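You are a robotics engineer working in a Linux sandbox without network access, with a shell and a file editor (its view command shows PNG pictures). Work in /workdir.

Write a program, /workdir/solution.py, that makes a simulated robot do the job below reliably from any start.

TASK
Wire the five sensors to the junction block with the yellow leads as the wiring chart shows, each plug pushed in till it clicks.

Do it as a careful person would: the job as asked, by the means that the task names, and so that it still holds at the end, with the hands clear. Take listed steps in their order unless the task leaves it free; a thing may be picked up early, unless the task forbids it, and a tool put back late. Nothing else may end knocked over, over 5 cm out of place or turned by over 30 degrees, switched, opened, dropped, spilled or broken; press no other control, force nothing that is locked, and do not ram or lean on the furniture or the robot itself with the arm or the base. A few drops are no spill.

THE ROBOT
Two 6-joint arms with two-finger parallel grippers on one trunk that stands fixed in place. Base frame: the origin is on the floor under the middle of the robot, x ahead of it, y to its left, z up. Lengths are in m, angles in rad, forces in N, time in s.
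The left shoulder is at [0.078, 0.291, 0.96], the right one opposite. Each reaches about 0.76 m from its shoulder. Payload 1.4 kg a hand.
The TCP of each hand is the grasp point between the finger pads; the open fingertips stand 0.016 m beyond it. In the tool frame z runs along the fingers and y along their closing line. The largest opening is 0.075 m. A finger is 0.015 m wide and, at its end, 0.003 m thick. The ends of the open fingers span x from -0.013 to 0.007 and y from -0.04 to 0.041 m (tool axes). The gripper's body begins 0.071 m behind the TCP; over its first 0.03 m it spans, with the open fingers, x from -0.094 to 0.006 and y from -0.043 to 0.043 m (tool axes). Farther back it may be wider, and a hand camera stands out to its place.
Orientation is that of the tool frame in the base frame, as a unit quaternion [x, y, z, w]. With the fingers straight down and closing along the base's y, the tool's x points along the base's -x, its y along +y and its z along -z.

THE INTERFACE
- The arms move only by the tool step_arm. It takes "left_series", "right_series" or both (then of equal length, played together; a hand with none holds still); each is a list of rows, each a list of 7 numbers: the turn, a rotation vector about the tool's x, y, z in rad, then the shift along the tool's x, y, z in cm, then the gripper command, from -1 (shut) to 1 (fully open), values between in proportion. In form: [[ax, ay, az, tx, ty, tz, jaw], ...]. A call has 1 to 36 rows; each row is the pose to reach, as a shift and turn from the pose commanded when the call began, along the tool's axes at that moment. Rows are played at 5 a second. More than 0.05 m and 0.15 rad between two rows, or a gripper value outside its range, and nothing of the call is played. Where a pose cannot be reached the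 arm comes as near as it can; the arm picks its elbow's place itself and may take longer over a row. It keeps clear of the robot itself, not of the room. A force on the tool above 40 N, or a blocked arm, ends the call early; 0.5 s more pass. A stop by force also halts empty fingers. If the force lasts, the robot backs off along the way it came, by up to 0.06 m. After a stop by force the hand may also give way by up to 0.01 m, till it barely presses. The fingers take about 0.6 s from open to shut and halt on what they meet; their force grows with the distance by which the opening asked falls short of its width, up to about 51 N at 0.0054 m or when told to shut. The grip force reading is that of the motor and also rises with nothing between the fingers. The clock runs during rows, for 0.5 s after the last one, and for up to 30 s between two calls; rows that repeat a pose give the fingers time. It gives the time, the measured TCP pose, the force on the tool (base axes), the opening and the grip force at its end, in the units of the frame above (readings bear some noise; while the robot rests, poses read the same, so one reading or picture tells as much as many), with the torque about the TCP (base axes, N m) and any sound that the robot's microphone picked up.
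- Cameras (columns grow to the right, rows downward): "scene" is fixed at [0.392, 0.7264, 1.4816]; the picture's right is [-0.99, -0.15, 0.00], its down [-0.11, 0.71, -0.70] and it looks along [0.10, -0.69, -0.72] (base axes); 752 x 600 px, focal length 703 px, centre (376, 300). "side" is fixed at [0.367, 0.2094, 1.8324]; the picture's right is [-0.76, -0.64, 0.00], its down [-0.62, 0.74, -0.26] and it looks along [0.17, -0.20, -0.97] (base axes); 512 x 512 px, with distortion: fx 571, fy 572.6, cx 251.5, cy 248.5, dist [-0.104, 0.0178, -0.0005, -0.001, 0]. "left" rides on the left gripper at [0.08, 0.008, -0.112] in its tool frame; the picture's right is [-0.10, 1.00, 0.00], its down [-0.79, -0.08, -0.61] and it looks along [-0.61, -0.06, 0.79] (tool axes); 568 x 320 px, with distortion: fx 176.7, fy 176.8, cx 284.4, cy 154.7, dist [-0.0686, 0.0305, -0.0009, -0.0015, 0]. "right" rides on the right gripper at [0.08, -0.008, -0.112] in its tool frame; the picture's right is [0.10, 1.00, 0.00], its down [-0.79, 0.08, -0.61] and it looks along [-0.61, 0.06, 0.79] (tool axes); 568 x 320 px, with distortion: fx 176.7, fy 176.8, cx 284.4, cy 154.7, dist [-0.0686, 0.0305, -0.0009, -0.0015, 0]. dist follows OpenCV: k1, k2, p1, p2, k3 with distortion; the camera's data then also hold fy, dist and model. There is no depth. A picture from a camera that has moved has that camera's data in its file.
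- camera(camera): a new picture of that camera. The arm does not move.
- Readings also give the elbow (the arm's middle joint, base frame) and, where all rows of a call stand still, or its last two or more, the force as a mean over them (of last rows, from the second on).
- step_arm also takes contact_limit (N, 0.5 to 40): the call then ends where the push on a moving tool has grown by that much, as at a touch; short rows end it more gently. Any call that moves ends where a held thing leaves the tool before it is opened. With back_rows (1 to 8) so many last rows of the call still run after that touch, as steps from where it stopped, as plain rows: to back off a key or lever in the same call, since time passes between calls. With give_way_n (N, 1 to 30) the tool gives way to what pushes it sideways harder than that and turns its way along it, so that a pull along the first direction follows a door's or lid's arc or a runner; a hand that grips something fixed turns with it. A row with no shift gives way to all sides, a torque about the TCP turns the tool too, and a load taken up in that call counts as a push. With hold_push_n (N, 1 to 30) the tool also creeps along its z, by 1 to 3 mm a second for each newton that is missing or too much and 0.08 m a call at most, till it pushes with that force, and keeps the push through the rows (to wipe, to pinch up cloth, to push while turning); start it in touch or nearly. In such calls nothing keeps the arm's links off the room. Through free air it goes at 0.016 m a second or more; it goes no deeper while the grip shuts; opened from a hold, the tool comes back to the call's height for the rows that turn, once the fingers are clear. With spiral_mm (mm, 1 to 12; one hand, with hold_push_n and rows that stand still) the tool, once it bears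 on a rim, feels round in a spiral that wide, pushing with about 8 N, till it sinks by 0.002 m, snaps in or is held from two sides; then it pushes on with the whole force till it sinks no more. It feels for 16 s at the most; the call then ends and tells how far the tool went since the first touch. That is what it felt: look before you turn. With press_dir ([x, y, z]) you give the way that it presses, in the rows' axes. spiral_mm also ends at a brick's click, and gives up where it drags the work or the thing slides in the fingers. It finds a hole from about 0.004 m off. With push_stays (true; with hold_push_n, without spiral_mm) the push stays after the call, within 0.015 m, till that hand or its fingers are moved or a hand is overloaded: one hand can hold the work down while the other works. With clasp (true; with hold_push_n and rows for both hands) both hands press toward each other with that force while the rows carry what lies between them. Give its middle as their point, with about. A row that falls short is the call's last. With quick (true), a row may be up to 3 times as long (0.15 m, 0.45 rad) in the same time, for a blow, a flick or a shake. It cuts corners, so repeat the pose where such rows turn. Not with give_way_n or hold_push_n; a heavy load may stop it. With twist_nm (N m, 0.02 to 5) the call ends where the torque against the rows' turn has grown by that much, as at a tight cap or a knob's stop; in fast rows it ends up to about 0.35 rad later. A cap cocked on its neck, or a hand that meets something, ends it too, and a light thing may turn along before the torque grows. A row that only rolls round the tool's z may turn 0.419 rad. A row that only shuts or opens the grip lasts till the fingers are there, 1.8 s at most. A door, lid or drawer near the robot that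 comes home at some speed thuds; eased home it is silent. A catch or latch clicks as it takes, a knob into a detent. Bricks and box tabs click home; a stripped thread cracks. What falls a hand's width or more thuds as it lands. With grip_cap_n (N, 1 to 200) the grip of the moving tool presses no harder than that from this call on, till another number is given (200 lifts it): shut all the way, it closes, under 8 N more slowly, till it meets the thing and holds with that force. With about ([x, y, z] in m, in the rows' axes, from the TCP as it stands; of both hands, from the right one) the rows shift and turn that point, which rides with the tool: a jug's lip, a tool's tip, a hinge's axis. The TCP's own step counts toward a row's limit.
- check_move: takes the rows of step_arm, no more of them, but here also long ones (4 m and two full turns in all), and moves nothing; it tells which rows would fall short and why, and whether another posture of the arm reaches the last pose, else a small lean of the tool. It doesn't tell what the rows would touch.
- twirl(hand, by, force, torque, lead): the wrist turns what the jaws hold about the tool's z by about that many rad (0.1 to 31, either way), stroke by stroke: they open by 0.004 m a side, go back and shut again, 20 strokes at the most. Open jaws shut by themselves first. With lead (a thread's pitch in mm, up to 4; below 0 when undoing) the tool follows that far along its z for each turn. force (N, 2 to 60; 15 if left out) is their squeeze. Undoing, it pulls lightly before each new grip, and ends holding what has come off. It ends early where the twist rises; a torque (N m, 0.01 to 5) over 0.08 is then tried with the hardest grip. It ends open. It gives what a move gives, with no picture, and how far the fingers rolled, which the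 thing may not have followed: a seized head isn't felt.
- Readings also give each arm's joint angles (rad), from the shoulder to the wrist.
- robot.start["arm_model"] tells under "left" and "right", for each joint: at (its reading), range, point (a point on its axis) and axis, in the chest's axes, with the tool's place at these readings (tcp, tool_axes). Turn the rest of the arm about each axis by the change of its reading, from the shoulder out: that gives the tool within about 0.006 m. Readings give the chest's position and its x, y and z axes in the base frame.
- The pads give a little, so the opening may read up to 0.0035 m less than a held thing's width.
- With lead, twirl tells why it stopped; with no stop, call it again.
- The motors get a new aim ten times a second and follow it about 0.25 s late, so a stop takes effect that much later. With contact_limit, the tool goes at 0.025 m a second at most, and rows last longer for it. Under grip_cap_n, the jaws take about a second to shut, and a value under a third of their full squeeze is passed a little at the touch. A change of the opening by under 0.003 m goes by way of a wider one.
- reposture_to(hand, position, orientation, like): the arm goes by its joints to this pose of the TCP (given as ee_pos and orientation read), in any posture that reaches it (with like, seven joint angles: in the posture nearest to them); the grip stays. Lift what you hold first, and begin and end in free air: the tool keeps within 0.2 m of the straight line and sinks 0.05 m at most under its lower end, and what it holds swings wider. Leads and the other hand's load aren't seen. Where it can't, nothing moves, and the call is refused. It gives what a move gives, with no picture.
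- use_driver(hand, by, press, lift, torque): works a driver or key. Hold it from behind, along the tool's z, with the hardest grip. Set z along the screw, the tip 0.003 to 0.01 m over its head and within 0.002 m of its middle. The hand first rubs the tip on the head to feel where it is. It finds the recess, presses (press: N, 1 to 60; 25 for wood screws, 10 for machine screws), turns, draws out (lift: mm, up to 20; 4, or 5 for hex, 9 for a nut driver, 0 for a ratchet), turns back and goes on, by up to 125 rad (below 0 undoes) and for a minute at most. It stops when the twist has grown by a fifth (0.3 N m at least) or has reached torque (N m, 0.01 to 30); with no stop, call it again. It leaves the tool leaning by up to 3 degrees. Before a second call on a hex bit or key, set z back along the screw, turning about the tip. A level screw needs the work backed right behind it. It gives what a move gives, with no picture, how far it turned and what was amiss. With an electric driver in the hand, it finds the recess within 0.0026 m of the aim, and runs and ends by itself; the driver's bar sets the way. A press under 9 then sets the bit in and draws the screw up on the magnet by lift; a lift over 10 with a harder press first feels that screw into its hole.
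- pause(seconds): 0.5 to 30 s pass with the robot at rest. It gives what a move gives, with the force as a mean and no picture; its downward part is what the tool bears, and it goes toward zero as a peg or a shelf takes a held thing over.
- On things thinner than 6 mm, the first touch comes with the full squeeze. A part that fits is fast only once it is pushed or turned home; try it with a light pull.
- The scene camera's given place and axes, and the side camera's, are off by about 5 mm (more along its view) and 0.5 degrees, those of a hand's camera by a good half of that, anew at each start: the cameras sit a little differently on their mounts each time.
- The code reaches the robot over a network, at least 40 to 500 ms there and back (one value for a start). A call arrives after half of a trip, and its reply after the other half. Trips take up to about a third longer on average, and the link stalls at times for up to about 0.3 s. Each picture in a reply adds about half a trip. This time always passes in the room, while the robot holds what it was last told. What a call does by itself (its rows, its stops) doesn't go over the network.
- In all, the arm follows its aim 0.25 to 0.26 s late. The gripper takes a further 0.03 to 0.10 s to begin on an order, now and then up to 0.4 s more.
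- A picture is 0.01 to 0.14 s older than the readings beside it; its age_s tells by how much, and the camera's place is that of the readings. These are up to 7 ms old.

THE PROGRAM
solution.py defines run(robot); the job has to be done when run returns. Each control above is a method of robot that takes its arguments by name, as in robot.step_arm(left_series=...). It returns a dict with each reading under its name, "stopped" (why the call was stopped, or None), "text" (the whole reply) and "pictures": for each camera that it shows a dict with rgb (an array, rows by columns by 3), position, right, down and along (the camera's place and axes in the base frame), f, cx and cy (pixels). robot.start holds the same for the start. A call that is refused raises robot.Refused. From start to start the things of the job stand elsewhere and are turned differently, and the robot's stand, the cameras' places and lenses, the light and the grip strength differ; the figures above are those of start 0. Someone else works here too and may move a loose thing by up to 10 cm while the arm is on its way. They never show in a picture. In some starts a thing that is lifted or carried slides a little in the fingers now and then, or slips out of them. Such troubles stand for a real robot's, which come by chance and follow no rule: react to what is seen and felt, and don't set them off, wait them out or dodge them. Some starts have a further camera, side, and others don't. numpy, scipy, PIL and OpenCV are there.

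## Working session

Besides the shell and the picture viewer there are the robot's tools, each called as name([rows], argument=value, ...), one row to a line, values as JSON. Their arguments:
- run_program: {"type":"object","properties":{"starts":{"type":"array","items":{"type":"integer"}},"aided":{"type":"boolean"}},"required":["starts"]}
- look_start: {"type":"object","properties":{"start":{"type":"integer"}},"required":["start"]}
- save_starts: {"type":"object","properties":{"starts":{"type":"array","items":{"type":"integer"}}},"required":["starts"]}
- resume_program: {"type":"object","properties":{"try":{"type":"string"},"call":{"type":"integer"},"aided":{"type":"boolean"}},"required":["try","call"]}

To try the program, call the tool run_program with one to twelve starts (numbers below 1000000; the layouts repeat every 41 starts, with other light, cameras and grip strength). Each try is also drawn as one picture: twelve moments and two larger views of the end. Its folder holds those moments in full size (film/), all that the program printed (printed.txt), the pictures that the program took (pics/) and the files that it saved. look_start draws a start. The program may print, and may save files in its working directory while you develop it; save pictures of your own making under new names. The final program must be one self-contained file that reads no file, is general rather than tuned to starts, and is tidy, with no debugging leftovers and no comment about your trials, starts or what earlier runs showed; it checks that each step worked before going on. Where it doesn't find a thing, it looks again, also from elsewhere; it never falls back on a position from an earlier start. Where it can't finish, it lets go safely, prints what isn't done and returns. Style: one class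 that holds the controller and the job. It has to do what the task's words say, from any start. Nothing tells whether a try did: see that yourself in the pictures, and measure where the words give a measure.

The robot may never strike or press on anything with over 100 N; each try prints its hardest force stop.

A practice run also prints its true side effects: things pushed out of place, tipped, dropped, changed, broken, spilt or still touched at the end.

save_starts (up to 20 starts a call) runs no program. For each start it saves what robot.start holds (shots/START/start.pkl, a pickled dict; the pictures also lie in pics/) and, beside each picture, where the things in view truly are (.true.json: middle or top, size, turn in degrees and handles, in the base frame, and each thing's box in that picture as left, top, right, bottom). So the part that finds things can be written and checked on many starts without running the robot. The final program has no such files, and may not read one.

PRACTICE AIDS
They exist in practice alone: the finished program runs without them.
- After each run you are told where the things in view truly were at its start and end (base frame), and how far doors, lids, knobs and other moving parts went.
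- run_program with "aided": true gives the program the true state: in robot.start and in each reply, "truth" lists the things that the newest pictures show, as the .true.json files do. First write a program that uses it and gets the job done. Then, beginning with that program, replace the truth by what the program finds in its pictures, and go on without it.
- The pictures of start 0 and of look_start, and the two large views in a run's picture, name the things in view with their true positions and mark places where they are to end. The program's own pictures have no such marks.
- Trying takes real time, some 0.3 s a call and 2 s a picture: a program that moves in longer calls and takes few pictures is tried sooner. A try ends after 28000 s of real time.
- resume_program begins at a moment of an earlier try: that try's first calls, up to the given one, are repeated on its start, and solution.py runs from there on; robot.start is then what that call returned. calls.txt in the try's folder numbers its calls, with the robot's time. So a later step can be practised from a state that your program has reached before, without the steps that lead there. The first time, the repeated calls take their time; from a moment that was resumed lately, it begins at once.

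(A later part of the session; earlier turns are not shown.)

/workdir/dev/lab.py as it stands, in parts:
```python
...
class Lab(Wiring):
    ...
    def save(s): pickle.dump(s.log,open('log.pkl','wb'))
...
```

```bash
cd /workdir && cat src/60_survey.py src/35_chart.py; cat dev/lab.py; cat dev/exp_free3.py; cat devsol.sh build.sh final.sh
```

```text
    # ------------------------------------------------------------ telling the leads apart

    def mouth(self, socket):
        return apply(self.plate, SOCKETS[socket])

    def loose_plugs(self, views, count):
        """The count best plugs that these views show, each plug once."""
        for view in views:
            view.plugs = getattr(view, "plugs", None) or self.find_plugs(view)
        plugs = []
        for plug in sorted((p for view in views for p in view.plugs), key=lambda p: -p.match):
            bodies = [other.waist + np.arange(-0.02, 0.021, 0.005)[:, None] * other.way
                      for other in plugs]
            if plug.match > 0.25 and all(distance(b, plug.waist).min() > 0.0095 for b in bodies):
                plugs.append(Record(**vars(plug), socket=None, checked=False, missed=0))
        for plug, old in itertools.product(plugs, self.layout.ends if self.layout else []):
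            if old.socket is None and distance(plug.waist, old.waist) < 0.012:
                plug.missed = old.missed
                if old.checked and abs(plug.way @ old.way) > 0.9:
                    plug.waist, plug.way, plug.checked = old.waist, old.way, True
        return plugs[:count]

    def remembered(self, ends):
        """What the last survey says against each two of these ends being one lead's.

        As in a layout's regrets, the last two rows and columns stand for ends that aren't seen.
        """
        if not self.layout:
            return 0
        apart = distance([[end.waist] for end in ends], [old.waist for old in self.layout.ends])
        apart = np.pad(apart, (0, 2), constant_values=0.05)
        stayed = apart < 0.012
        moves = np.where(stayed, 0, 1 + 30 * apart + 6 * stayed.any(0) + 6 * stayed.any(1)[:, None])
        costs = moves[:, None, :, None] + moves[None, :, None, :] + self.layout.regrets / 2
        return np.minimum(costs.min((2, 3)), 20)

    def reopen(self, socket):
        """Note that a plug has come out of this socket, and which lead it belongs to."""
        self.seated.remove(socket)
        self.tugged = set(self.seated)
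        if self.layout and self.wiring[socket] in self.seated:
            self.layout.ends[:0] = [Record(waist=self.mouth(s), socket=s)
                                    for s in (socket, self.wiring[socket])]
            self.layout.regrets = np.pad(self.layout.regrets, (2, 0), constant_values=100)
            self.layout.regrets[[0, 1], [1, 0]] = 0

    @staticmethod
    def regrets(costs, count):
        """For each two ends, how much dearer the cheapest count pairs get if they are a pair."""
        @functools.lru_cache(None)
        def best(free, pairs):
            if pairs == 0 or len(free) < 2 * pairs:
                return 1e6 * pairs
            first, rest = min(free), free - {min(free)}
            return min(best(rest, pairs),
                       *(costs[first, other] + best(rest - {other}, pairs - 1) for other in rest))

        ends = range(len(costs))
        totals = costs + [[best(frozenset(ends) - {a, b}, count - 1) if a != b else 1e6
                           for b in ends] for a in ends]
        return totals - totals.min()

    def clutter(self, views, places):
        """How much lies on the table around each of these places for a plug."""
        around = np.array(list(itertools.product(np.arange(-0.04, 0.031, 0.005),
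                                                 np.arange(-0.024, 0.025, 0.003))))
        points = [place.waist + around @ [place.way, np.cross(UP, place.way)] for place in places]
        black, _, cable, valid = sum(sample(self.lead_maps(view), project(view, points)).mean(1)
                                     for view in views).T
        return (black + cable + 0.01) / (valid + 0.05)

    def sort_out(self, views):
        """The loose plugs and the seated ends of unfinished leads, each with its mate if seen."""
        unfinished = [pair for pair in self.wiring.items() if not set(pair) <= self.seated]
        plugs = self.loose_plugs(views, len(SOCKETS) - len(self.seated) + 2)
        if not plugs:
            return None
        ends = plugs + [Record(waist=self.mouth(s), socket=s)
                        for s, _ in unfinished if s in self.seated]
        traces, lines = zip(*(self.trace(view, plugs) for view in views))
        loose, known = len(plugs), len(ends)
        costs = np.full((known + 2,) * 2, 10.0)
        costs[:loose, :loose] = np.minimum(np.mean(traces, 0) + np.min(traces, 0), 44) / 2
        places = np.array([end.waist for end in ends])
        costs[:known, :known] += 100 * (distance(places[:, None], places) > LEAD + 0.07)
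        costs += self.remembered(ends)
        for plug, own in zip(plugs, zip(*lines)):
            plug.line = min(own, key=lambda line: line.cost)
        doubts = np.array([70 * max(0.5 - plug.match, 0) + 0.5 * plug.line.cost + 4 * plug.missed
                           for plug in plugs] + [-1000] * (known - loose) + [24, 24])
        regrets = self.regrets(costs + doubts + doubts[:, None],
                               min(len(unfinished), known + 2) // 2)
        for end, row, doubt in zip(ends, regrets, doubts):
            end.real = row.min() < 1e-6
            end.mate = ends[row.argmin()] if end.real and row.argmin() < known else None
            end.margin, end.doubt = np.sort(row)[1], doubt
            end.other, end.tied = (end.mate or end).waist, (end.mate or end).socket is not None
        sure = sum(bool(end.mate) and end.doubt < 12 and (end.socket is None or end.margin > 6)
                   for end in ends) == len(unfinished)
        return Record(ends=ends, regrets=regrets, sure=sure, views=views)

    def look_from(self, hand, tilt, asides):
        """Views from a hand over the plate at these distances from its middle."""
        views, self.jaw[hand] = [], 0.075
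        for y in asides:
            place = apply(self.plate, [0.04 + 0.1 * tilt, y * HANDS[hand], CRUISE])
            self.travel(hand, pose(axes((np.sin(tilt), 0, -np.cos(tilt)), (-1, 0, 0)), place))
            views.append(self.look(hand))
        self.park(hand)
        return views

    def above_sockets(self, view):
        """The colours that a view shows where each socket's plug would stand."""
        points = self.mouth(slice(None))[:, None] + np.arange(0, 0.056, 0.002)[:, None] * UP
        colours = sample(view.rgb, project(view, points))
        return np.log(colours / np.percentile(view.rgb, 75, axis=(0, 1)) + 0.1)

    def inspect(self):
        """Clear views from the fixed cameras; a socket that looks empty again counts as open."""
        for hand in HANDS:
            self.park(hand)
        views = [self.look(name) for name in self.cameras]
        if views and self.seated:
            change = np.mean([np.abs(self.above_sockets(view) - self.empty[view.name])
                              for view in views], (0, 2, 3))
            socket = min(self.seated, key=lambda s: change[s])
            if change[socket] < 0.35: self.p('FAINT', socket, change[socket])  #DEV
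            if change[socket] < (0.7 if "pop" in self.sounds else 0.18):
                self.p('UNSEATED', socket)  #DEV
                self.reopen(socket)
        self.sounds = []
        return views

    def survey(self, views, closely):
        """See how the leads lie, by these views and where needed from the hands as well."""
        layout = None if closely else self.sort_out(views)
        if not (layout and layout.sure):
            for hand in HANDS:
                views = views + self.look_from(hand, 0.1, [0.32, 0.1])
            layout = self.sort_out(views)
        self.layout = layout

    # ------------------------------------------------------------ the wiring chart

    def cards(self, places):
        """The chart's poses for rows of x and y on the plate's axes, and its turn."""
        poses = np.tile(np.eye(4), (len(places), 1, 1))
        poses[:, :3, :3] = turn(places * UP) @ axes((-np.cos(CARD_LEAN), 0, np.sin(CARD_LEAN)),
                                                    (0, -1, 0))
        poses[:, :3, 3] = places * [1, 1, 0] + (TABLE_Z + 4) * MM * UP
        return self.plate @ poses

    def fit_chart(self, views, place, spread, draws):
        """The place near this one where the chart's colours best match the views, and how well."""
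        marks = [(SQUARE_X + d, d, 0) for d in (-10, 0, 10)] + [(x, 0, 2) for x in (-201, 170)]
        marks += [(DIGIT_X + 17 * a, 11 * b, 1) for a in (1, -1) for b in (1, -1)]
        marks = np.array([(x, y + d, kind) for x, d, kind in marks for y in ROW_Y])
        kinds, points = np.eye(3)[marks[:, 2]], marks * [MM, MM, 0]
        maps = [self.colour_maps(view.rgb) for view in views]
        maps = [blur(np.dstack([m[:YELLOW].max(0), m[YELLOW], 0.3 * m[WHITE]]), 1.5) for m in maps]

        def score(offsets):
            cards = self.cards(place + offsets)
            world = points @ cards[:, :3, :3].transpose(0, 2, 1) + cards[:, None, :3, 3]
            seen = sum(sample(m, project(view, world)) for m, view in zip(maps, views))
            return np.sqrt((seen * kinds).sum(2) / len(views)).mean(1)

        offsets, match = self.climb(score, spread, draws)
        return place + offsets, match

    def follow_chart(self):
        """Find the chart again with the fixed cameras, in case it has moved."""
        views = [self.look(name) for name in self.cameras]
        for spread, draws in (([0.03, 0.03, 0.12], 1500), ([0.15, 0.15, 0.8], 30000)):
            place, match = self.fit_chart(views, self.chart_place, spread, draws)
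            if match > 0.5:
                self.chart, self.chart_place = self.cards(place[None])[0], place
                self.p('follow', np.round(1000 * (place - self.place0)), round(match, 2))  #DEV
                return
        self.p('chart lost', match)  #DEV

    def read_rows(self, view, card):
        """For each row of the chart, how well it shows each colour and each digit."""
        patch = np.stack(np.meshgrid(np.arange(-20, 21), np.arange(-22, 23), [0]), -1)[:, :, 0]
        glyphs = [blur(cv2.polylines(np.zeros((35, 27), np.float32), [np.add(digit, (13, 17))],
                                     False, 1, 5), 1.5) for digit in DIGITS]
        palette = np.log(np.array(list(COLOURS.values())[:YELLOW]) + 10)
        maps, votes = self.colour_maps(view.rgb), np.zeros((2, len(ROW_Y), 5))
        for row, y in enumerate(ROW_Y):
            square = project(view, apply(card, (0.3 * patch + (SQUARE_X, y, 0)) * MM))
            if sample(maps[:YELLOW].max(0), square).min() > 0.2:
                tint = np.log(sample(view.rgb, square).mean((0, 1)) + 10)
                votes[0, row] = np.exp(-(tint - palette).var(1) / 0.1)
            field = project(view, apply(card, (patch + (DIGIT_X, y, 0)) * MM))
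            ink = -sample(view.rgb[..., :2].mean(2), field, np.nan)
            if np.isfinite(ink).all() and sample(maps[YELLOW], field).mean() > 0.25:
                fits = np.array([cv2.matchTemplate(ink, glyph, cv2.TM_CCOEFF_NORMED).max()
                                 for glyph in glyphs])
                votes[1, row] = ramp(fits.max(), 0.7, 0.9) * np.exp(25 * (fits - fits.max()))
        return votes

    def read_chart(self, views):
        """Find the chart and read which sensor goes to which port; True if beyond doubt."""
        place, match = self.fit_chart(views, np.array([0.35, 0, 0]), [0.2, 0.3, 0.45], 30000)
        votes = np.zeros((2, len(ROW_Y), 5))
        for view in views:
            seen, _ = self.fit_chart([view], place, [0.015, 0.015, 0.04], 500)
            votes += self.read_rows(view, self.cards(seen[None])[0])
        orders = np.array(list(itertools.permutations(range(5))))
        totals = votes[:, np.arange(5), orders].sum(2)
        self.p('chart', place, match, np.diff(np.sort(totals)[:, -2:]).ravel(), *orders[totals.argmax(1)])  #DEV
        if np.diff(np.sort(totals)[:, -2:]).min() < 0.6:
            return False
        self.chart = self.chart_home = self.cards(place[None])[0]
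        self.chart_place = place
        self.place0 = place  #DEV
        for colour, port in orders[totals.argmax(1)].T.tolist():
            self.wiring.update({SENSORS[colour]: port, port: SENSORS[colour]})
        return True
import sys, pickle, os, time
sys.path.insert(0,'/workdir/dev')
from wiring import *
np.set_printoptions(precision=4,suppress=True,linewidth=170)
def true_plate(P): return pose(np.eye(3),[0.265+0.05*round((P[0,3]-0.265)/0.05),0.04+0.05*round((P[1,3]-0.04)/0.05),0.772])
def upgrade(s):
    if s.layout and len(s.layout.regrets)==len(s.layout.ends):
        s.layout.regrets=np.pad(s.layout.regrets,(0,2),constant_values=34)
        for e in s.layout.ends: e.missed=0
class Lab(Wiring):
    """development wrapper: logs, checkpoints"""
    def __init__(s,robot,state=None):
        s.out=open('out.txt','w',buffering=1); s.log=[]
        if state:
            super().__init__(Record(start=pickle.load(open('/workdir/shots/0/start.pkl','rb')))); s.__dict__.update(pickle.load(open(state,'rb'))); s.robot=robot; s.pattern=s.plug_pattern()
            upgrade(s)
            s.reading.update({k:v for k,v in robot.start.items()})
        else: super().__init__(robot); s.calls=0
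        outer=s
        class R:
            start=robot.start; Refused=robot.Refused
            def __getattr__(_,n):
                f=getattr(robot,n)
                def g(**kw):
                    outer.calls+=1; r=f(**kw)
                    if 'truth' in r: outer.truth=r['truth']
                    if n!='camera':
                        for l in r['text'].split('\n'):
                            if l.strip() and not l.startswith(('left_','right_','chest','clock','left joints','right joints','stops so')): outer.p('   >>',n,l)
                    return r
                return g
        s.robot=R(); s.truth=robot.start.get('truth')
    def p(s,*a): print(f'[{s.calls} {s.reading["clock"]:.0f}s]',' '.join(str(round(x,4) if isinstance(x,float) else x) for x in a).replace('array','').replace('namespace','').replace('np.float64',''),file=s.out)
    def look(s,name,fix=True,tag=''):
        e0=s.tool(name) if name in HANDS else None; v=super().look(name,fix)
        if fix and name in HANDS and (not v.fixed or np.abs(s.err(name,e0)[0]).max()>4): s.p('look',name,v.fixed,np.round(v.support),*s.err(name,e0))
        s.log.append(dict(cam=name,tag=f'{s.calls} {tag}',pic=dict(rgb=v.rgb.astype(np.uint8)),view={k:x for k,x in v.__dict__.items() if k not in('rgb','maps')},plate=s.plate,truth=s.truth,seated=set(s.seated),
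                     tool={h:s.tool(h) for h in HANDS},error={h:s.error[h].copy() for h in HANDS},r={k:x for k,x in s.reading.items() if k not in('pictures','arm_model','truth')}))
        return v
    def inspect(s):
        for h in HANDS: s.park(h)
        s.checkpoint()
        if s.calls>getattr(s,'cap',1700): raise TimeoutError('call cap')
        return super().inspect()
    def sort_out(s,views):
        t=time.time(); lay=super().sort_out(views)
        if lay: s.p('survey',len(views),'sure' if lay.sure else 'UNSURE',s.judge(lay,[l['truth'] for l in s.log[-len(views):] if l['truth']]),f'{time.time()-t:.0f}s')
        else: s.p('survey none')
        return lay
    def judge(s,lay,truths):
        """compare a layout with the truth"""
        P={}
        for k,tr in enumerate(truths):
            s.truth=tr; lead=None; n=0
            for t in tr:
                if t['name']=='sensor lead': lead=np.array(t['centre']); n=0
                if t['name']=='sensor plug':
                    n+=1; c=apply(s.own(),t['centre']); key=next((q for q in P if distance(q,c)<0.004),tuple(c))
                    if P.get(key) is None: P[key]=lead if n<3 else None
        out=[]
        def near(e):
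            c=e.waist+(0.013*UP if e.socket is not None else 0.0055*e.way); q=min(P,key=lambda q:distance(q,c)); return q if distance(q,c)<0.014 else None
        for i,e in enumerate(lay.ends):
            xy='%.0f,%.0f'%tuple(1000*s.on_plate(e.waist)[:2])
            if e.socket is not None: out.append(f'margin {e.margin:.0f}')
            elif e.real and (e.doubt>8 or not e.mate): out.append(f'{xy}:m{e.match:.2f}l{e.line.cost:.0f}'+('' if e.mate else ' single'))
            if P and e.real:
                a=near(e)
                if a is None: out.append(f'FALSE {xy}')
                elif e.mate and near(e.mate) and id(e)<id(e.mate):
                    la,lb=P[a],P[near(e.mate)]
                    if la is not None and lb is not None and distance(la,lb)>0.004: out.append(('NOTE WRONGMATE' if e.tied or e.socket is not None else 'swap')+f' {xy} {e.margin:.0f}')
        return ' '.join(out)
    def checkpoint(s,name=None):
        pickle.dump({k:({a:b for a,b in v.items() if a!='pictures'} if k=='reading' else Record(**{**vars(v),'views':[]}) if k=='layout' and v else v) for k,v in s.__dict__.items() if k not in('out','log','robot')},open(f'state_{s.calls}.pkl','wb')); s.p('CHECKPOINT',name)
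    def save(s): pickle.dump(s.log,open('log.pkl','wb'))
    def tplugs(s): return [t for t in s.truth if t['name']=='sensor plug']
    def tnear(s,p):
        t=min(s.tplugs(),key=lambda t:np.linalg.norm(np.subtract(t['centre'],p))); return np.array(t['centre']),t['tilt'],t['yaw']
    def own(s): return s.plate@np.linalg.inv(true_plate(s.plate))
    def tleads(s):
        L=[]
        for t in s.truth:
            if t['name']=='sensor lead' or (t['name']=='sensor plug' and (not L or len(L[-1])==2)): L.append([])
            if t['name']=='sensor plug': L[-1].append(Record(c=apply(s.own(),t['centre']),tilt=t['tilt']))
        return L
    def report(s,h,held,tag):
        T=s.tool(h); c=held.tip-0.0225*held.way; out=''
        P=[p for l in s.tleads() for p in l if np.linalg.norm(p.c-apply(T,c))<0.02] if s.truth else []
        if P: out=f'err {np.round(1000*(apply(np.linalg.inv(T),P[0].c)-c),1)} tilt {P[0].tilt} at {np.round(1000*s.on_plate(P[0].c),1)}'
        s.p(tag,'est',np.round(held.tip*1000,1),round(np.degrees(np.arctan2(held.way[0],held.way[2]))),round(getattr(held,'match',0),2),'tilt',round(np.degrees(np.arccos(-T[2,:3]@held.way))),out); return held
    def err(s,h,goal):
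        t=s.tool(h); return np.round((t[:3,3]-goal[:3,3])*1000,1),np.round(np.degrees(Rotation.from_matrix(t[:3,:3]@goal[:3,:3].T).as_rotvec()),1)
    def go(s,h,goal,**kw):
        q=s.posture(h,goal)
        if s.margin(h,q)<0: s.p('MARGIN',s.margin(h,q),q)
        return s.play(h,[q],**kw)
def guarded(f,state=None):
    def run(robot):
        w=Lab(robot,state)
        try: f(w)
        except Exception:
            import traceback; w.p(traceback.format_exc()); print(traceback.format_exc())
        w.save()
    return run
import sys; sys.path.insert(0,'/workdir/dev')
from lab import *
def job(w):
    w.prepare(); w.free_leads(); w.inspect(); w.follow_chart()
run=guarded(job)
#!/bin/bash
# self-contained logging build
cd /workdir && ./build.sh && { cat dev/wiring.py; grep -v -E '^sys.path|^from wiring' dev/lab.py; tail -n +3 dev/sol_job.py; } > solution.py && python -c "import solution"
#!/bin/bash
cd /workdir && cat src/[0-9]*.py > dev/wiring.py
#!/bin/bash
# the self-contained program
cd /workdir && cat src/[0-9]*.py | grep -v -E '#DEV$|view.support = ' > final.py
python -m pyflakes final.py 2>/dev/null; awk 'length>100{print FILENAME": "FNR" too long"}' final.py; grep -n -E 'self\.(p|report|err)\(|truth|at_mouth' final.py; python -c "import final"; wc -l final.py
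```

```bash
cd /workdir && ls runs | tail -60 | tr '\n' ' '; echo; cat dev/lg.sh; cat dev/sm.py; cat dev/ed.py; cat dev/sol_job.py; diff src_bak_052/65_free.py src/65_free.py
```

```text
035_start17 035_start19 035_start4 035_start45 035_start56 035_start60 036_start101 036_start19 036_start4 036_start45 036_start60 036_start86 037_start0 037_start11 037_start13 037_start14 037_start18 037_start19 037_start3 037_start4 037_start5 037_start6 037_start7 037_start9 038_start13 039_start6 040_start14 041_start13 042_start6 043_start14 044_start14 045_start6 046_start13 047_start14 048_start6 049_start127 049_start138 049_start15 049_start4 049_start45 049_start56 050_start10 050_start12 050_start13 050_start14 050_start15 050_start16 050_start17 050_start19 050_start2 050_start86 051_start2 052_start17 052_start19 052_start20 052_start21 052_start22 052_start23 052_start24 052_start25 
#!/bin/bash
# lg.sh run_start from to
r=$(printf "%03d_start%s" ${1%_*} ${1#*_})
awk -v a=$2 -v b=$3 '{n=substr($1,2)+0; if(n>=a&&n<=b){$2="";print}}' /workdir/runs/$r/out.txt | grep -vE "${4:-CHECKPOINT}" | cut -c1-${5:-140}
# one line per attempt
import sys,re,glob
for d in sorted(glob.glob('/workdir/runs/%03d_start%s'%(int(sys.argv[1]),sys.argv[2] if len(sys.argv)>2 else '*'))):
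    print('==',d[-11:]); cur=''
    for l in open(d+'/out.txt'):
        t=l.split(); n=t[0][1:] if t else ''
        if re.search(r'\] (PLUG|SHIFT|DRAG)',l):
            if cur: print(cur)
            x=re.findall(r'-?\d*\.\d*',(l+'[').split('[',2)[2])[:2]; h=re.search(r"'(l|r)",l)
            cur=f"{n} {t[2][0]}{t[3] if t[2]=='PLUG' else ''}{h.group(1) if h else '-'} {float(x[0])*1000:.0f},{float(x[1])*1000:.0f}" if len(x)>1 else l.strip()
        elif ' high ' in l: cur+=' high'
        elif ' shut ' in l: cur+=' o%.1f'%(1000*float(t[3]))
        elif 'walled est' in l and 'err' in l: cur+=(' U' if 'unw' in l else ' w')
        elif 'touch est' in l and 'err' in l: cur+=' t'+l.split('tilt')[-1].split()[0]
        elif 'snap' in l and 'pop' not in l: cur+=' OK'
        elif '] CLEAR' in l: cur+=' c'
        elif '] SHED' in l: cur+=' SHED'+t[3][0]
        elif 'UNSEATED' in l: cur+=' UNSEATED'+t[3]
        elif '] press 4 ' in l: cur+=' p'
        elif '] pivot ' in l and 'plan' not in l: cur+=' v'+l.split(']')[1].split('[')[-1].split()[-1] if '[]' not in l else ' v-'
        elif '>>' in l: cur+=' R' if 'out of reach' in l else ' LEFT' if 'left the tool' in l else ' {'+' '.join(t[4:])[:60]+'}'
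        elif 'Error' in l or 'NOTE' in l: cur+=' !'+l.strip()[:100]
    print(cur, l.split(']')[0])
def sub(f,a,b):
    f='/workdir/'+(f if '.' in f else __import__('glob').glob(f'src/{f}*',root_dir='/workdir')[0]); s=open(f).read(); assert a in s,(f,a); open(f,'w').write(s.replace(a,b))
def cut(f,a,b,new):
    f='/workdir/'+(f if '.' in f else __import__('glob').glob(f'src/{f}*',root_dir='/workdir')[0]); s=open(f).read(); i=s.index(a); j=s.index(b,i+1) if b else len(s); open(f,'w').write(s[:i]+new+s[j:])
import sys; sys.path.insert(0,'/workdir/dev')
from lab import *
def job(w):
    if w.plate is None: w.work()
    else: w.wire()
    w.p('END',sorted(w.seated))
run=guarded(job)
85c85,88
<         """Pull a taut lead out of the chart's foot while the other hand holds the chart back."""
---
>         """Pull a taut lead out of the chart's foot while the other hand holds the chart back.
> 
>         True once it is out, None if the chart has slid from under the fingertips, else False.
>         """
87c90
<         if stop is None or not self.holds_plug(hand):
---
>         if stop is None:
89,97c92,108
<         way, beside = unit(start[:3, 3] - self.corner(side)), self.touch(other, stop)
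<         tensions, gone, free = [0], 0, False
<         while len(tensions) < 60 and gone < 0.22 and self.holds_plug(hand) and not free:
<             force = min(tensions[-1] + 2, 16)
<             self.lean(other, stop, -0.8 * force * way)
<             tensions.append(self.lean(hand, shifted(start, gone * way), force * way))
<             gone = (self.tool(hand) - start)[:3, 3] @ way
<             free = gone > 0.06 and max(tensions[-3:]) < 2.5
<             self.p('peel', force, tensions[-1], gone, self.err(other, stop)[0], self.force(hand), self.opening(hand), np.abs(list(self.load.values())).max(1))  #DEV
---
>         corner, beside = self.corner(side), self.touch(other, stop)
>         course = unit(self.chart[:3, :3] @ [-0.3 * side, -0.14, 1])
>         tensions, tool, free = [0], start, False
>         while (free is False and len(tensions) < 70 and self.holds_plug(hand)
>                and self.room(hand, tool) > -0.005):
>             force = min(tensions[-1] + 2, 16) * unit(tool[:3, 3] - corner)
>             self.lean(other, stop, -0.8 * force)
>             tensions.append(self.lean(hand, tool, force))
>             gone = (self.tool(hand) - start)[:3, 3] @ course
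>             tool = shifted(start, gone * course)
>             self.p('peel', np.linalg.norm(force), tensions[-1], gone, self.err(other, stop)[0], self.force(hand), self.opening(hand), self.room(hand, tool))  #DEV
>             if len(tensions) > 6 and max(tensions[-3:]) < 2:
>                 free = True
>             elif len(tensions) % 4 == 0:
>                 self.follow_chart()
>                 if abs((self.corner(side) - corner) @ self.chart[:3, 0]) > 0.012:
>                     free = None
100d110
<         self.park(other)
```

```bash
cd /workdir && grep -l "peel" runs/*/out.txt | while read f; do echo $f $(grep -c "peel" $f) $(grep "freed" $f | awk '{print $4}' | tr '\n' ' ') $(grep "follow" $f | tail -1); done; grep -E "FREE|draw|follow|freed|plan pull|peel" runs/052_start19/out.txt | head -70 | cut -c1-150
```

```text
runs/035_start19/out.txt 11 [286 732s] follow [ 14. -10. 14.] 0.71
runs/035_start60/out.txt 9 [257 534s] follow [ 8. -9. 4.] 0.74
runs/036_start101/out.txt 27 [213 329s] follow [ 34. -41. 136.] 0.71
runs/036_start19/out.txt 26 [203 347s] follow [ 30. -18. 118.] 0.71
runs/036_start4/out.txt 11 [108 208s] follow [ 44. 44. -91.] 0.77
runs/036_start60/out.txt 42 [314 470s] follow [ 87. -86. 234.] 0.71
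runs/036_start86/out.txt 16 [182 268s] follow [ 31. 37. -171.] 0.69
runs/037_start19/out.txt 46 [285 419s] follow [10. 6. 16.] 0.71
runs/049_start127/out.txt 29 [262 347s] follow [ 6. 6. -47.] 0.77
runs/049_start4/out.txt 29 [255 420s] follow [ 8. -16. -21.] 0.78
runs/049_start45/out.txt 29 [195 321s] follow [24. 23. 9.] 0.78
runs/049_start56/out.txt 13 [155 252s] follow [ 0. 8. -2.] 0.78
runs/050_start15/out.txt 29 [232 295s] follow [ 8. -15. 36.] 0.73
runs/050_start19/out.txt 55 [326 456s] follow [ 35. -38. 162.] 0.7
runs/050_start86/out.txt 25 [227 310s] follow [ 9. 3. -70.] 0.69
runs/052_start19/out.txt 118 False False False True [469 876s] follow [-56. 325. 525.] 0.68
[28 78s] FREE [ 0.3269  0.3496 -0.0255] [0.1524 0.9883 0.    ] left ((0.0), 0, (-0.26), (0.39))
[40 109s] plan pull [ 0.      0.     -0.6     0.077   0.0655]
[40 109s] draw [-0.9214  0.3887  0.    ] 0.1291
[44 115s] follow [-24.  -4. 170.] 0.67
[49 131s] peel 2 1.3278 0.0012 [-0.4  1.9  3.1] [ 2.4 -0.3 -0.3] 0.0128 [0.0163 0.0182]
[51 133s] peel 3.3278 2.9301 0.002 [2.3 2.6 2.2] [ 3.8 -1.9 -3.8] 0.0128 [0.0271 0.0303]
[53 136s] peel 4.9301 4.1968 0.0033 [2.8 2.  1.9] [ 2.4 -1.2 -3.9] 0.0128 [0.04   0.0449]
[55 138s] peel 6.1968 4.8563 0.0058 [ 2.2 -0.9  0.7] [ 3.4 -2.4 -3.7] 0.0128 [0.0502 0.0565]
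[57 141s] peel 6.8563 5.9976 0.0074 [ 2.2 -0.6  0.6] [ 8.6 -1.7 -4.4] 0.0128 [0.0554 0.0625]
[59 143s] peel 7.9976 6.9275 0.0093 [ 1.9 -1.4  0.1] [ 6.7 -2.9 -4.2] 0.0128 [0.0644 0.0729]
[61 146s] peel 8.9275 8.3775 0.0103 [ 2.  -1.6  0.2] [ 7.7 -2.4 -5.1] 0.0128 [0.0717 0.0814]
[63 148s] peel 10.3775 9.5506 0.0119 [ 2.3 -2.6 -0.6] [ 7.6 -3.1 -5.5] 0.0128 [0.0832 0.0946]
[65 150s] peel 11.5506 10.2422 0.0142 [ 2.4 -2.9 -0.8] [ 8.2 -4.7 -6.4] 0.0128 [0.0924 0.1053]
[67 153s] peel 12.2422 10.8605 0.0168 [ 1.8 -1.9 -0.1] [ 9.2 -4.3 -6.9] 0.0128 [0.0976 0.1116]
[69 155s] peel 12.8605 11.2417 0.0197 [ 1.2 -2.3 -0.8] [ 8.9 -3.9 -6.5] 0.0128 [0.1021 0.1172]
[71 158s] peel 13.2417 12.3683 0.0213 [ 0.7 -2.9 -1.9] [11.3 -3.9 -7.4] 0.0128 [0.1046 0.1207]
[73 160s] peel 14.3683 12.4893 0.0246 [ 0.9 -3.3 -1.4] [11.  -4.2 -6.6] 0.0128 [0.1132 0.13  ]
[75 162s] peel 14.4893 11.4687 0.0301 [ 0.6 -3.6 -2.2] [ 9.2 -4.3 -6.3] 0.0128 [0.1135 0.13  ]
[77 165s] peel 13.4687 10.7058 0.035 [ 1.4 -2.  -2.2] [ 7.2 -3.8 -5.5] 0.0128 [0.1045 0.1228]
[79 167s] peel 12.7058 9.9568 0.0398 [ 1.2 -2.5 -1.8] [ 6.7 -3.6 -5. ] 0.0128 [0.0977 0.1158]
[81 170s] peel 11.9568 9.6547 0.0439 [ 0.1 -5.  -3.2] [ 6.8 -2.8 -3.9] 0.0128 [0.0911 0.109 ]
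[83 172s] peel 11.6547 9.8013 0.0471 [ 0.2 -4.6 -3.2] [ 9.  -2.  -5.5] 0.0128 [0.0881 0.1062]
[85 175s] peel 11.8013 10.4599 0.0494 [ 0.1 -4.5 -3.2] [11.2 -3.  -6.5] 0.0128 [0.0886 0.1076]
[87 177s] peel 12.4599 10.2453 0.0533 [ 0.3 -4.6 -3.4] [ 6.2 -4.1 -4.2] 0.0128 [0.0931 0.1136]
[89 180s] peel 12.2453 9.6396 0.0578 [ 0.3 -4.5 -3.4] [ 4.8 -2.7 -4.1] 0.0128 [0.0907 0.1116]
[91 182s] peel 11.6396 9.1917 0.0619 [ 0.9 -5.7 -3.6] [ 8.8 -4.  -5.2] 0.0128 [0.0854 0.1061]
[93 184s] peel 11.1917 9.5186 0.0648 [ 1.3 -3.8 -3.4] [ 9.3 -3.9 -5.1] 0.0128 [0.0813 0.102 ]
[95 187s] peel 11.5186 9.2511 0.0686 [ 2.3 -3.6 -3.3] [11.1 -2.5 -5.7] 0.0128 [0.0832 0.105 ]
[97 190s] peel 11.2511 8.9889 0.0725 [ 1.  -5.9 -2.9] [ 6.3 -2.1 -4.8] 0.0128 [0.0805 0.1025]
[99 192s] peel 10.9889 9.2372 0.0754 [ 1.  -5.5 -2.8] [ 8.  -3.1 -5.3] 0.0128 [0.0779 0.1002]
[101 194s] peel 11.2372 9.1041 0.079 [ 2.  -4.4 -4.1] [ 8.2 -2.9 -4.4] 0.0128 [0.0791 0.1024]
[103 197s] peel 11.1041 8.9459 0.0825 [ 1.7 -4.3 -4.2] [ 7.7 -3.2 -5.4] 0.0125 [0.0774 0.1012]
[105 199s] peel 10.9459 9.4026 0.0851 [ 0.7 -3.5 -3.5] [ 8.7 -3.5 -5.2] 0.0125 [0.0756 0.0998]
[107 202s] peel 11.4026 10.5495 0.0865 [-0.  -3.9 -4.2] [ 9.3 -3.8 -4.7] 0.0125 [0.0782 0.1039]
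[109 204s] peel 12.5495 11.4971 0.0882 [-0.6 -4.  -5.1] [ 6.7 -3.1 -6.6] 0.0125 [0.0857 0.1144]
[111 207s] peel 13.4971 12.964 0.0891 [ 0.1 -3.9 -5. ] [ 7.5 -4.6 -4.5] 0.0125 [0.0917 0.123 ]
[113 209s] peel 14.964 12.8355 0.0926 [-0.2 -6.2 -6.3] [ 9.3 -2.8 -4.8] 0.0125 [0.1015 0.13  ]
[115 212s] peel 14.8355 14.4221 0.0933 [ 0.5 -5.4 -6.5] [10.2 -3.6 -7.1] 0.0125 [0.0996 0.13  ]
[117 214s] peel 16 7.1911 0.1077 [ 20.6 -35.5 -10. ] [ 1.8 -1.8 -1.7] 0.0125 [0.1072 0.13  ]
[119 218s] peel 9.1911 2.2983 0.1188 [ 17.6 -30.  -13. ] [ 3.6  0.7 -2.1] 0.0125 [0.0589 0.0838]
[121 221s] peel 4.2983 1.3576 0.1234 [  8.5 -20.  -13.8] [-0.3 -0.2 -3. ] 0.0125 [0.0272 0.0392]
[123 224s] peel 3.3576 2.585 0.1246 [  7.3 -17.5 -10.3] [ 2.4 -1.5 -1.3] 0.0125 [0.0215 0.0306]
[125 226s] peel 4.585 3.3762 0.1266 [  9.  -18.5  -9.9] [ 0.5 -1.8 -2.8] 0.0125 [0.0294 0.0418]
[127 229s] peel 5.3762 4.4461 0.128 [  9.6 -19.1  -9.7] [ 3.7 -0.5 -1.5] 0.0125 [0.0346 0.049 ]
[129 232s] peel 6.4461 5.3959 0.1297 [  9.2 -20.1 -11.8] [ 5.4 -1.1 -3.7] 0.0125 [0.0416 0.0588]
[131 234s] peel 7.3959 5.5714 0.1325 [ 10.5 -19.9 -10. ] [ 4.4 -0.8 -3.5] 0.0125 [0.0479 0.0674]
[133 237s] peel 7.5714 5.884 0.1352 [  9.8 -20.   -9.9] [ 5.2 -0.9 -4.1] 0.0125 [0.0493 0.069 ]
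[135 240s] peel 7.884 6.4648 0.1374 [ 10.3 -19.1 -11.3] [ 4.3 -2.8 -4.9] 0.0125 [0.0516 0.0719]
[137 242s] peel 8.4648 6.1794 0.141 [  9.2 -19.1 -10.7] [ 3.5 -1.8 -4.3] 0.0125 [0.0556 0.0772]
[139 245s] peel 8.1794 6.1303 0.1442 [  9.7 -20.7 -11.2] [ 4.7 -2.1 -3.7] 0.0125 [0.0541 0.0746]
[141 248s] peel 8.1303 4.8279 0.1493 [  8.4 -22.1 -11.1] [ 2.5 -1.4 -2.5] 0.0125 [0.0541 0.0741]
[143 250s] peel 6.8279 5.6015 0.1512 [  8.2 -19.3 -13. ] [ 3.6 -2.1 -4.1] 0.0125 [0.0458 0.0622]
[145 253s] peel 7.6015 5.6177 0.1543 [  8.6 -20.2 -12.1] [ 4.  -3.2 -4.5] 0.0125 [0.0512 0.0693]
[147 255s] peel 7.6177 6.1935 0.1565 [  8.3 -20.  -11.5] [ 4.2 -1.  -4.7] 0.0125 [0.0516 0.0694]
[149 258s] peel 8.1935 4.3136 0.1625 [  7.7 -21.2 -11.9] [ 3.1 -2.9 -1. ] 0.0125 [0.0557 0.0747]
[151 261s] peel 6.3136 3.2813 0.1672 [  6.3 -20.  -12.6] [ 2.9 -1.3 -4.4] 0.0125 [0.0434 0.0575]
[153 263s] peel 5.2813 4.3534 0.1686 [  6.2 -19.2 -13.4] [ 2.3 -1.7 -3.8] 0.0125 [0.0366 0.0481]
[155 266s] peel 6.3534 4.1206 0.1721 [  6.4 -19.4 -11.4] [ 3.6 -1.6 -3.7] 0.0125 [0.0442 0.0579]
[157 269s] peel 6.1206 3.8238 0.1756 [  7.7 -18.4  -6.9] [ 2.4 -2.1 -4.1] 0.0125 [0.0428 0.0558]
[159 271s] peel 5.8238 4.2563 0.178 [  7.2 -16.8  -8.4] [ 4.9  0.1 -2.3] 0.0125 [0.041  0.0531]
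[161 274s] peel 6.2563 4.3882 0.1809 [  7.9 -17.4  -6.2] [ 2.1 -2.8 -2.9] 0.0125 [0.0442 0.057 ]
[163 277s] peel 6.3882 4.3221 0.1841 [  8.2 -16.4  -6.9] [ 1.4 -1.2 -4.1] 0.0125 [0.0454 0.0582]
[165 279s] peel 6.3221 3.5473 0.1884 [  7.8 -16.   -8. ] [ 1.7 -1.3 -3.1] 0.0125 [0.0451 0.0576]
[168 291s] freed False [ 0.0277  0.3814 -0.0255] [ 0.0277  0.3814 -0.016 ]
[178 307s] follow [ 13.  85. 539.] 0.69
[178 307s] FREE [ 0.0123  0.3808 -0.0255] [-0.8324  0.5542  0.    ] left ((0.0), 0, (0.0), (0.0))
[187 331s] plan pull [ 0.      0.     -0.6     0.1765  0.0273]
[187 331s] draw [-0.503   0.8643  0.    ] 0.1923
[191 336s] follow [ 12.  86. 540.] 0.69
[194 339s] follow [ 12.  86. 540.] 0.69
```

```bash
cd /workdir && ls shots/19 shots/19/pics; python - <<'E'
from PIL import Image
import glob
ims=[Image.open(glob.glob(f'/workdir/shots/{s}/pics/*scene.png')[0]) for s in (19,4)]
W=sum(i.width for i in ims)
m=Image.new('RGB',(W,600))
x=0
for i in ims: m.paste(i,(x,0)); x+=i.width
m.save('/workdir/tmp/m.png')
E
for r in 050_start19 050_start86 049_start56 037_start19 050_start15 049_start4; do echo $r; grep " peel " runs/$r/out.txt | awk '{printf "%.0f@%.0f ", $5, $6*1000}'; echo; done
```

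```text
shots/19:
pics
start.pkl

shots/19/pics:
000_left.json
000_left.png
000_left.true.json
000_right.json
000_right.png
000_right.true.json
000_scene.json
000_scene.png
000_scene.true.json
000_side.json
000_side.png
000_side.true.json
050_start19
1@1 3@2 4@3 5@5 6@7 6@9 7@12 9@12 9@15 10@17 10@20 11@22 11@26 11@29 11@32 11@35 11@38 11@42 11@45 11@48 12@50 13@52 13@54 13@57 14@59 14@61 14@65 14@68 15@70 1@2 2@5 2@11 2@15 2@19 2@24 3@28 4@31 4@34 5@37 5@41 6@44 6@47 7@50 8@53 8@57 8@62 8@66 8@70 9@73 8@78 9@82 10@84 2@103 0@110 1@112 
050_start86
2@-0 3@1 5@1 6@3 8@3 9@5 10@6 10@9 11@10 11@14 10@18 10@21 10@23 11@26 11@29 10@33 10@36 10@40 11@42 12@43 12@45 14@46 1@67 0@72 1@74 
049_start56
1@2 3@3 4@4 5@7 5@11 5@16 6@20 6@23 2@38 0@48 0@52 1@56 0@62 
037_start19
2@0 3@2 4@4 6@4 7@6 8@7 9@9 9@12 10@15 11@17 9@22 9@26 9@29 10@32 10@35 10@39 10@42 9@46 9@50 10@52 9@56 10@59 10@63 9@67 9@70 9@72 8@78 8@82 8@84 1@2 3@3 4@4 5@6 6@8 7@10 7@14 7@19 7@23 7@26 8@29 7@34 7@39 3@50 1@59 0@64 1@66 
050_start15
2@-0 4@1 5@2 6@3 8@5 9@7 9@10 10@12 11@12 11@14 11@15 11@15 11@16 11@16 11@17 11@18 11@19 11@19 11@20 11@19 11@20 11@21 10@23 11@25 11@26 11@27 11@27 11@27 11@27 
049_start4
1@1 3@1 5@1 6@2 7@2 8@4 9@5 9@6 8@9 9@10 9@12 11@12 9@16 9@18 7@21 7@23 8@24 8@26 8@27 5@32 1@38 1@39 2@41 1@43 2@44 1@47 0@50 1@50 1@52 
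```

View /workdir/tmp/m.png

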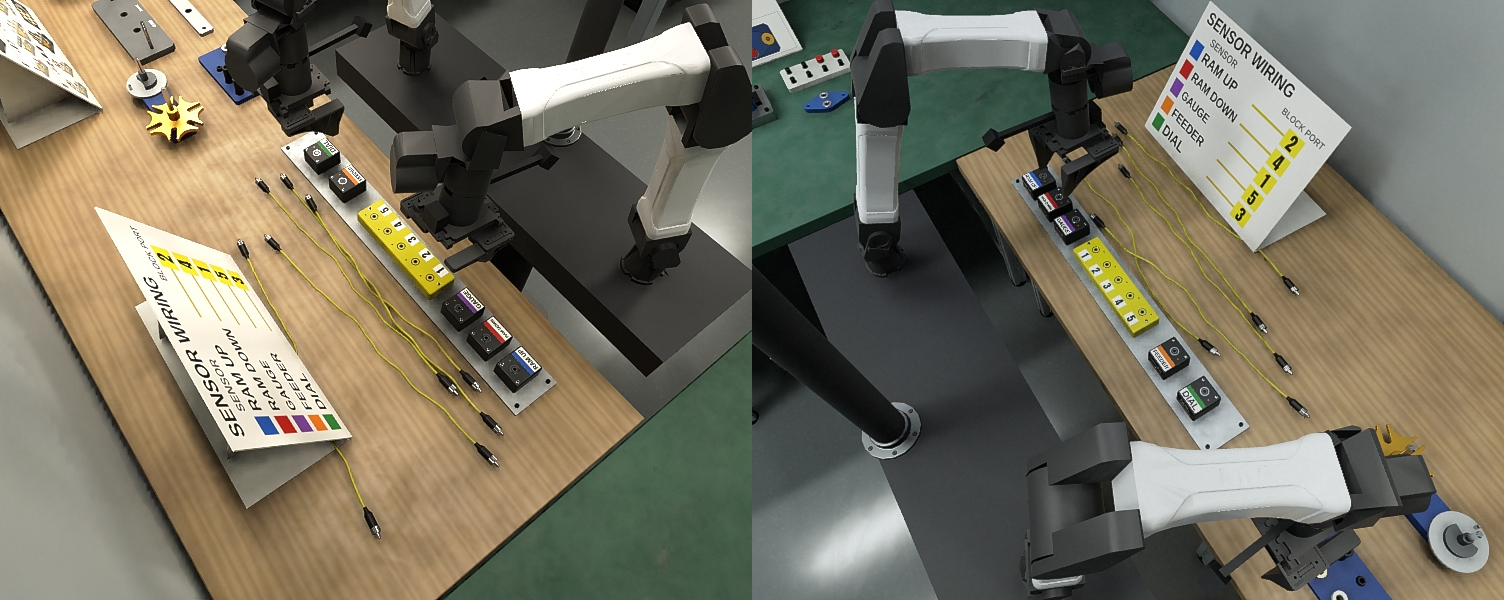

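```bash
cd /workdir && dev/lg.sh 52_19 165 470 " peel |CHECK|pick fit|landed|gentle|shut|pushed|rake" 150 | head -50; sed -n 95,155p src/40_plug.py
```

```text
[168  freed False [ 0.0277 0.3814 -0.0255] [ 0.0277 0.3814 -0.016 ]
[176  survey 2 sure 4s
[178  follow [ 13. 85. 539.] 0.69
[178  FREE [ 0.0123 0.3808 -0.0255] [-0.8324 0.5542 0. ] left ((0.0), 0, (0.0), (0.0))
[187  plan pull [ 0. 0. -0.6 0.1765 0.0273]
[187  draw [-0.503 0.8643 0. ] 0.1923
[191  follow [ 12. 86. 540.] 0.69
[194  follow [ 12. 86. 540.] 0.69
[197  follow [ 9. 92. 531.] 0.69
[200  follow [ -0. 108. 506.] 0.7
[251  >> step_arm left hand out of reach, approached as far as the arm can: row 1 (row 1: joint 4, 6 at its end (1 is at the shoulder); short by 0.009
[254  >> step_arm left hand out of reach, approached as far as the arm can: row 5 (row 5: joint 4, 6 at its end (1 is at the shoulder); short by 0.007
[257  >> step_arm left hand out of reach, approached as far as the arm can: row 3 (row 3: joint 4, 6 at its end (1 is at the shoulder); short by 0.007
[260  >> step_arm left hand out of reach, approached as far as the arm can: row 6 (row 6: joint 4, 6 at its end (1 is at the shoulder); short by 0.008
[263  >> step_arm left hand out of reach, approached as far as the arm can: row 2 (row 2: joint 4, 6 at its end (1 is at the shoulder); short by 0.008
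[266  >> step_arm left hand out of reach, approached as far as the arm can: row 2 (row 2: joint 4, 6 at its end (1 is at the shoulder); short by 0.008
[269  >> step_arm left hand out of reach, approached as far as the arm can: row 3 (row 3: joint 4, 6 at its end (1 is at the shoulder); short by 0.009
[272  >> step_arm left hand out of reach, approached as far as the arm can: row 4 (row 4: joint 4, 6 at its end (1 is at the shoulder); short by 0.009
[275  >> step_arm left hand out of reach, approached as far as the arm can: row 2 (row 2: joint 4, 6 at its end (1 is at the shoulder); short by 0.008
[278  >> step_arm left hand out of reach, approached as far as the arm can: row 3 (row 3: joint 4, 6 at its end (1 is at the shoulder); short by 0.009
[281  >> step_arm left hand out of reach, approached as far as the arm can: row 3 (row 3: joint 4, 6 at its end (1 is at the shoulder); short by 0.009
[284  >> step_arm left hand out of reach, approached as far as the arm can: row 2 (row 2: joint 4, 6 at its end (1 is at the shoulder); short by 0.009
[287  >> step_arm left hand out of reach, approached as far as the arm can: row 3 (row 3: joint 4, 6 at its end (1 is at the shoulder); short by 0.009
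[290  >> step_arm left hand out of reach, approached as far as the arm can: row 3 (row 3: joint 4, 6 at its end (1 is at the shoulder); short by 0.009
[293  >> step_arm left hand out of reach, approached as far as the arm can: row 2 (row 2: joint 4, 6 at its end (1 is at the shoulder); short by 0.009
[296  >> step_arm left hand out of reach, approached as far as the arm can: row 2 (row 2: joint 4, 6 at its end (1 is at the shoulder); short by 0.008
[299  >> step_arm left hand out of reach, approached as far as the arm can: row 3 (row 3: joint 4, 6 at its end (1 is at the shoulder); short by 0.009
[302  >> step_arm left hand out of reach, approached as far as the arm can: row 2 (row 2: joint 4, 6 at its end (1 is at the shoulder); short by 0.008
[305  >> step_arm left hand out of reach, approached as far as the arm can: row 2 (row 2: joint 4, 6 at its end (1 is at the shoulder); short by 0.008
[308  >> step_arm left hand out of reach, approached as far as the arm can: row 2 (row 2: joint 4, 6 at its end (1 is at the shoulder); short by 0.008
[311  >> step_arm left hand out of reach, approached as far as the arm can: row 2 (row 2: joint 4, 6 at its end (1 is at the shoulder); short by 0.008
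[314  >> step_arm left hand out of reach, approached as far as the arm can: row 2 (row 2: joint 4, 6 at its end (1 is at the shoulder); short by 0.008
[317  >> step_arm left hand out of reach, approached as far as the arm can: row 2 (row 2: joint 4, 6 at its end (1 is at the shoulder); short by 0.008
[320  >> step_arm left hand out of reach, approached as far as the arm can: row 2 (row 2: joint 4, 6 at its end (1 is at the shoulder); short by 0.008
[323  >> step_arm left hand out of reach, approached as far as the arm can: row 2 (row 2: joint 4, 6 at its end (1 is at the shoulder); short by 0.009
[326  >> step_arm left hand out of reach, approached as far as the arm can: row 2 (row 2: joint 4, 6 at its end (1 is at the shoulder); short by 0.008
[329  >> step_arm left hand out of reach, approached as far as the arm can: row 3 (row 3: joint 4, 6 at its end (1 is at the shoulder); short by 0.008
[332  >> step_arm left hand out of reach, approached as far as the arm can: row 2 (row 2: joint 4, 6 at its end (1 is at the shoulder); short by 0.008
[335  >> step_arm left hand out of reach, approached as far as the arm can: row 3 (row 3: joint 4, 6 at its end (1 is at the shoulder); short by 0.009
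[338  >> step_arm left hand out of reach, approached as far as the arm can: row 2 (row 2: joint 4, 6 at its end (1 is at the shoulder); short by 0.008
[341  >> step_arm left hand out of reach, approached as far as the arm can: row 3 (row 3: joint 4, 6 at its end (1 is at the shoulder); short by 0.008
[344  >> step_arm left hand out of reach, approached as far as the arm can: row 3 (row 3: joint 4, 6 at its end (1 is at the shoulder); short by 0.008
[347  >> step_arm left hand out of reach, approached as far as the arm can: row 2 (row 2: joint 4, 6 at its end (1 is at the shoulder); short by 0.008
[350  >> step_arm left hand out of reach, approached as far as the arm can: row 3 (row 3: joint 4, 6 at its end (1 is at the shoulder); short by 0.008
[353  >> step_arm left hand out of reach, approached as far as the arm can: row 2 (row 2: joint 4, 6 at its end (1 is at the shoulder); short by 0.009
[356  >> step_arm left hand out of reach, approached as far as the arm can: row 3 (row 3: joint 4, 6 at its end (1 is at the shoulder); short by 0.009
[360  freed False [-0.0304 0.6422 -0.0255] [-0.0304 0.6422 -0.016 ]
[368  survey 2 UNSURE 156,243:m0.56l2 single 3s
[378  survey 6 UNSURE 157,244:m0.58l2 single 8s
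[380  follow [-63. 293. 692.] 0.54
                sample(cable, project(view, (waists + out * np.cross(UP, ways))[:, None]
                                      + along * ways[:, None])) for out in (0, 0.005, -0.005))
            return (middle - (left + right) / 2).mean(1) - 6 * np.abs(offsets[:, 0])

        offsets, match = self.climb(score, [2.5 * reach, min(swing, 0.5)], draws)
        waist, way = stretches(offsets)
        return Record(waist=waist, way=way, match=match)

    def find_plugs(self, view):
        """All that looks like a plug lying on the table or the plate."""
        cell = 0.002
        grid = np.stack(np.meshgrid(np.arange(-0.14, 0.42, cell), np.arange(-0.56, 0.58, cell),
                                    [TABLE_Z * MM + PLUG_RADIUS], indexing="ij"), -1)[:, :, 0]
        flat = sample(self.lead_maps(view), project(view, apply(self.plate, grid)))
        black = flat[..., BLACK]
        spots = blur(black - cv2.morphologyEx(black, cv2.MORPH_OPEN, np.ones((17, 17))), 2)
        near_cable = cv2.dilate(blur(flat[..., CABLE], 1), np.ones((41, 41))) > 0.15
        peaks = (spots == cv2.dilate(spots, np.ones((5, 5)))) & (spots > 0.25) & near_cable
        eye, plugs = self.on_plate(view.pose[:3, 3]), []
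        for place in grid[peaks][np.argsort(-spots[peaks])]:
            ray = place + np.arange(0, 0.08, 0.003)[:, None] * (eye - place) / (eye - place)[2]
            if gap(ray, self.obstacles()).min() > 0.001 and len(plugs) < 40:
                ray = apply(self.plate, ray)
                waist = ray[2 if self.ground(ray[2]) > self.table else 0]
                plugs.append(self.fit_plug(view, waist, self.plate[:3, 1], 0.007, np.pi, 700))
        return plugs

    def trace(self, view, plugs):
        """Follow the yellow line from each plug's tail.

        Gives the cost of the best lead-long line between each two plugs, and each plug's own line.
        """
        step, bends = 0.008, np.linspace(-0.45, 0.45, 11)
        _, _, cable, valid = np.moveaxis(self.lead_maps(view), 2, 0)
        cable = cable - cv2.morphologyEx(cable, cv2.MORPH_OPEN, np.ones((15, 15)))
        toll = valid - cable + 0.35 * (1 - valid)
        tails = np.array([plug.waist - (TAIL - WAIST) * plug.way for plug in plugs])[:, :2]
        headings = np.array([np.arctan2(plug.way[1], plug.way[0]) for plug in plugs])
        costs, lines = np.full((len(plugs),) * 2, float(LEAD / step)), []
        for index, tail in enumerate(tails):
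            paths, heading, cost = tail[None, None], headings[[index]] + np.pi, np.zeros(1)
            for count in range(1, round(LEAD / step) + 3):
                heading = (heading[:, None] + bends).ravel()
                cost = (cost[:, None] + 4 * bends ** 2).ravel()
                at = (np.repeat(paths[:, -1], len(bends), 0)
                      + step * np.c_[np.cos(heading), np.sin(heading)])
                points = np.c_[at, np.full(len(at), self.table + 0.002 + 0.004 / count)]
                cost = cost + sample(toll, project(view, points[None]), 0.35)[0]
                order = np.argsort(cost)
                cells = np.round(np.c_[at / 0.002, heading / 0.2][order]) @ [1, 2e3, 4e6]
                keep = order[np.sort(np.unique(cells, return_index=True)[1])[:400]]
                at, heading, cost = at[keep], heading[keep], cost[keep]
                paths = np.hstack([paths[keep // len(bends)], at[:, None]])
                arrival = (cost[:, None] + ((at[:, None] - tails) ** 2).sum(2) / 0.005 ** 2
                           + 4 * (1 - np.cos(heading[:, None] - headings))
                           + ((count * step - LEAD) / 0.008) ** 2)
                costs[index] = np.minimum(costs[index], arrival.min(0))
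                if count == 28:
                    lines.append(Record(cost=cost[0], points=np.c_[
                        paths[0], np.full(count + 1, self.table + CABLE_RADIUS)]))
        return np.minimum(costs, costs.T), lines
```

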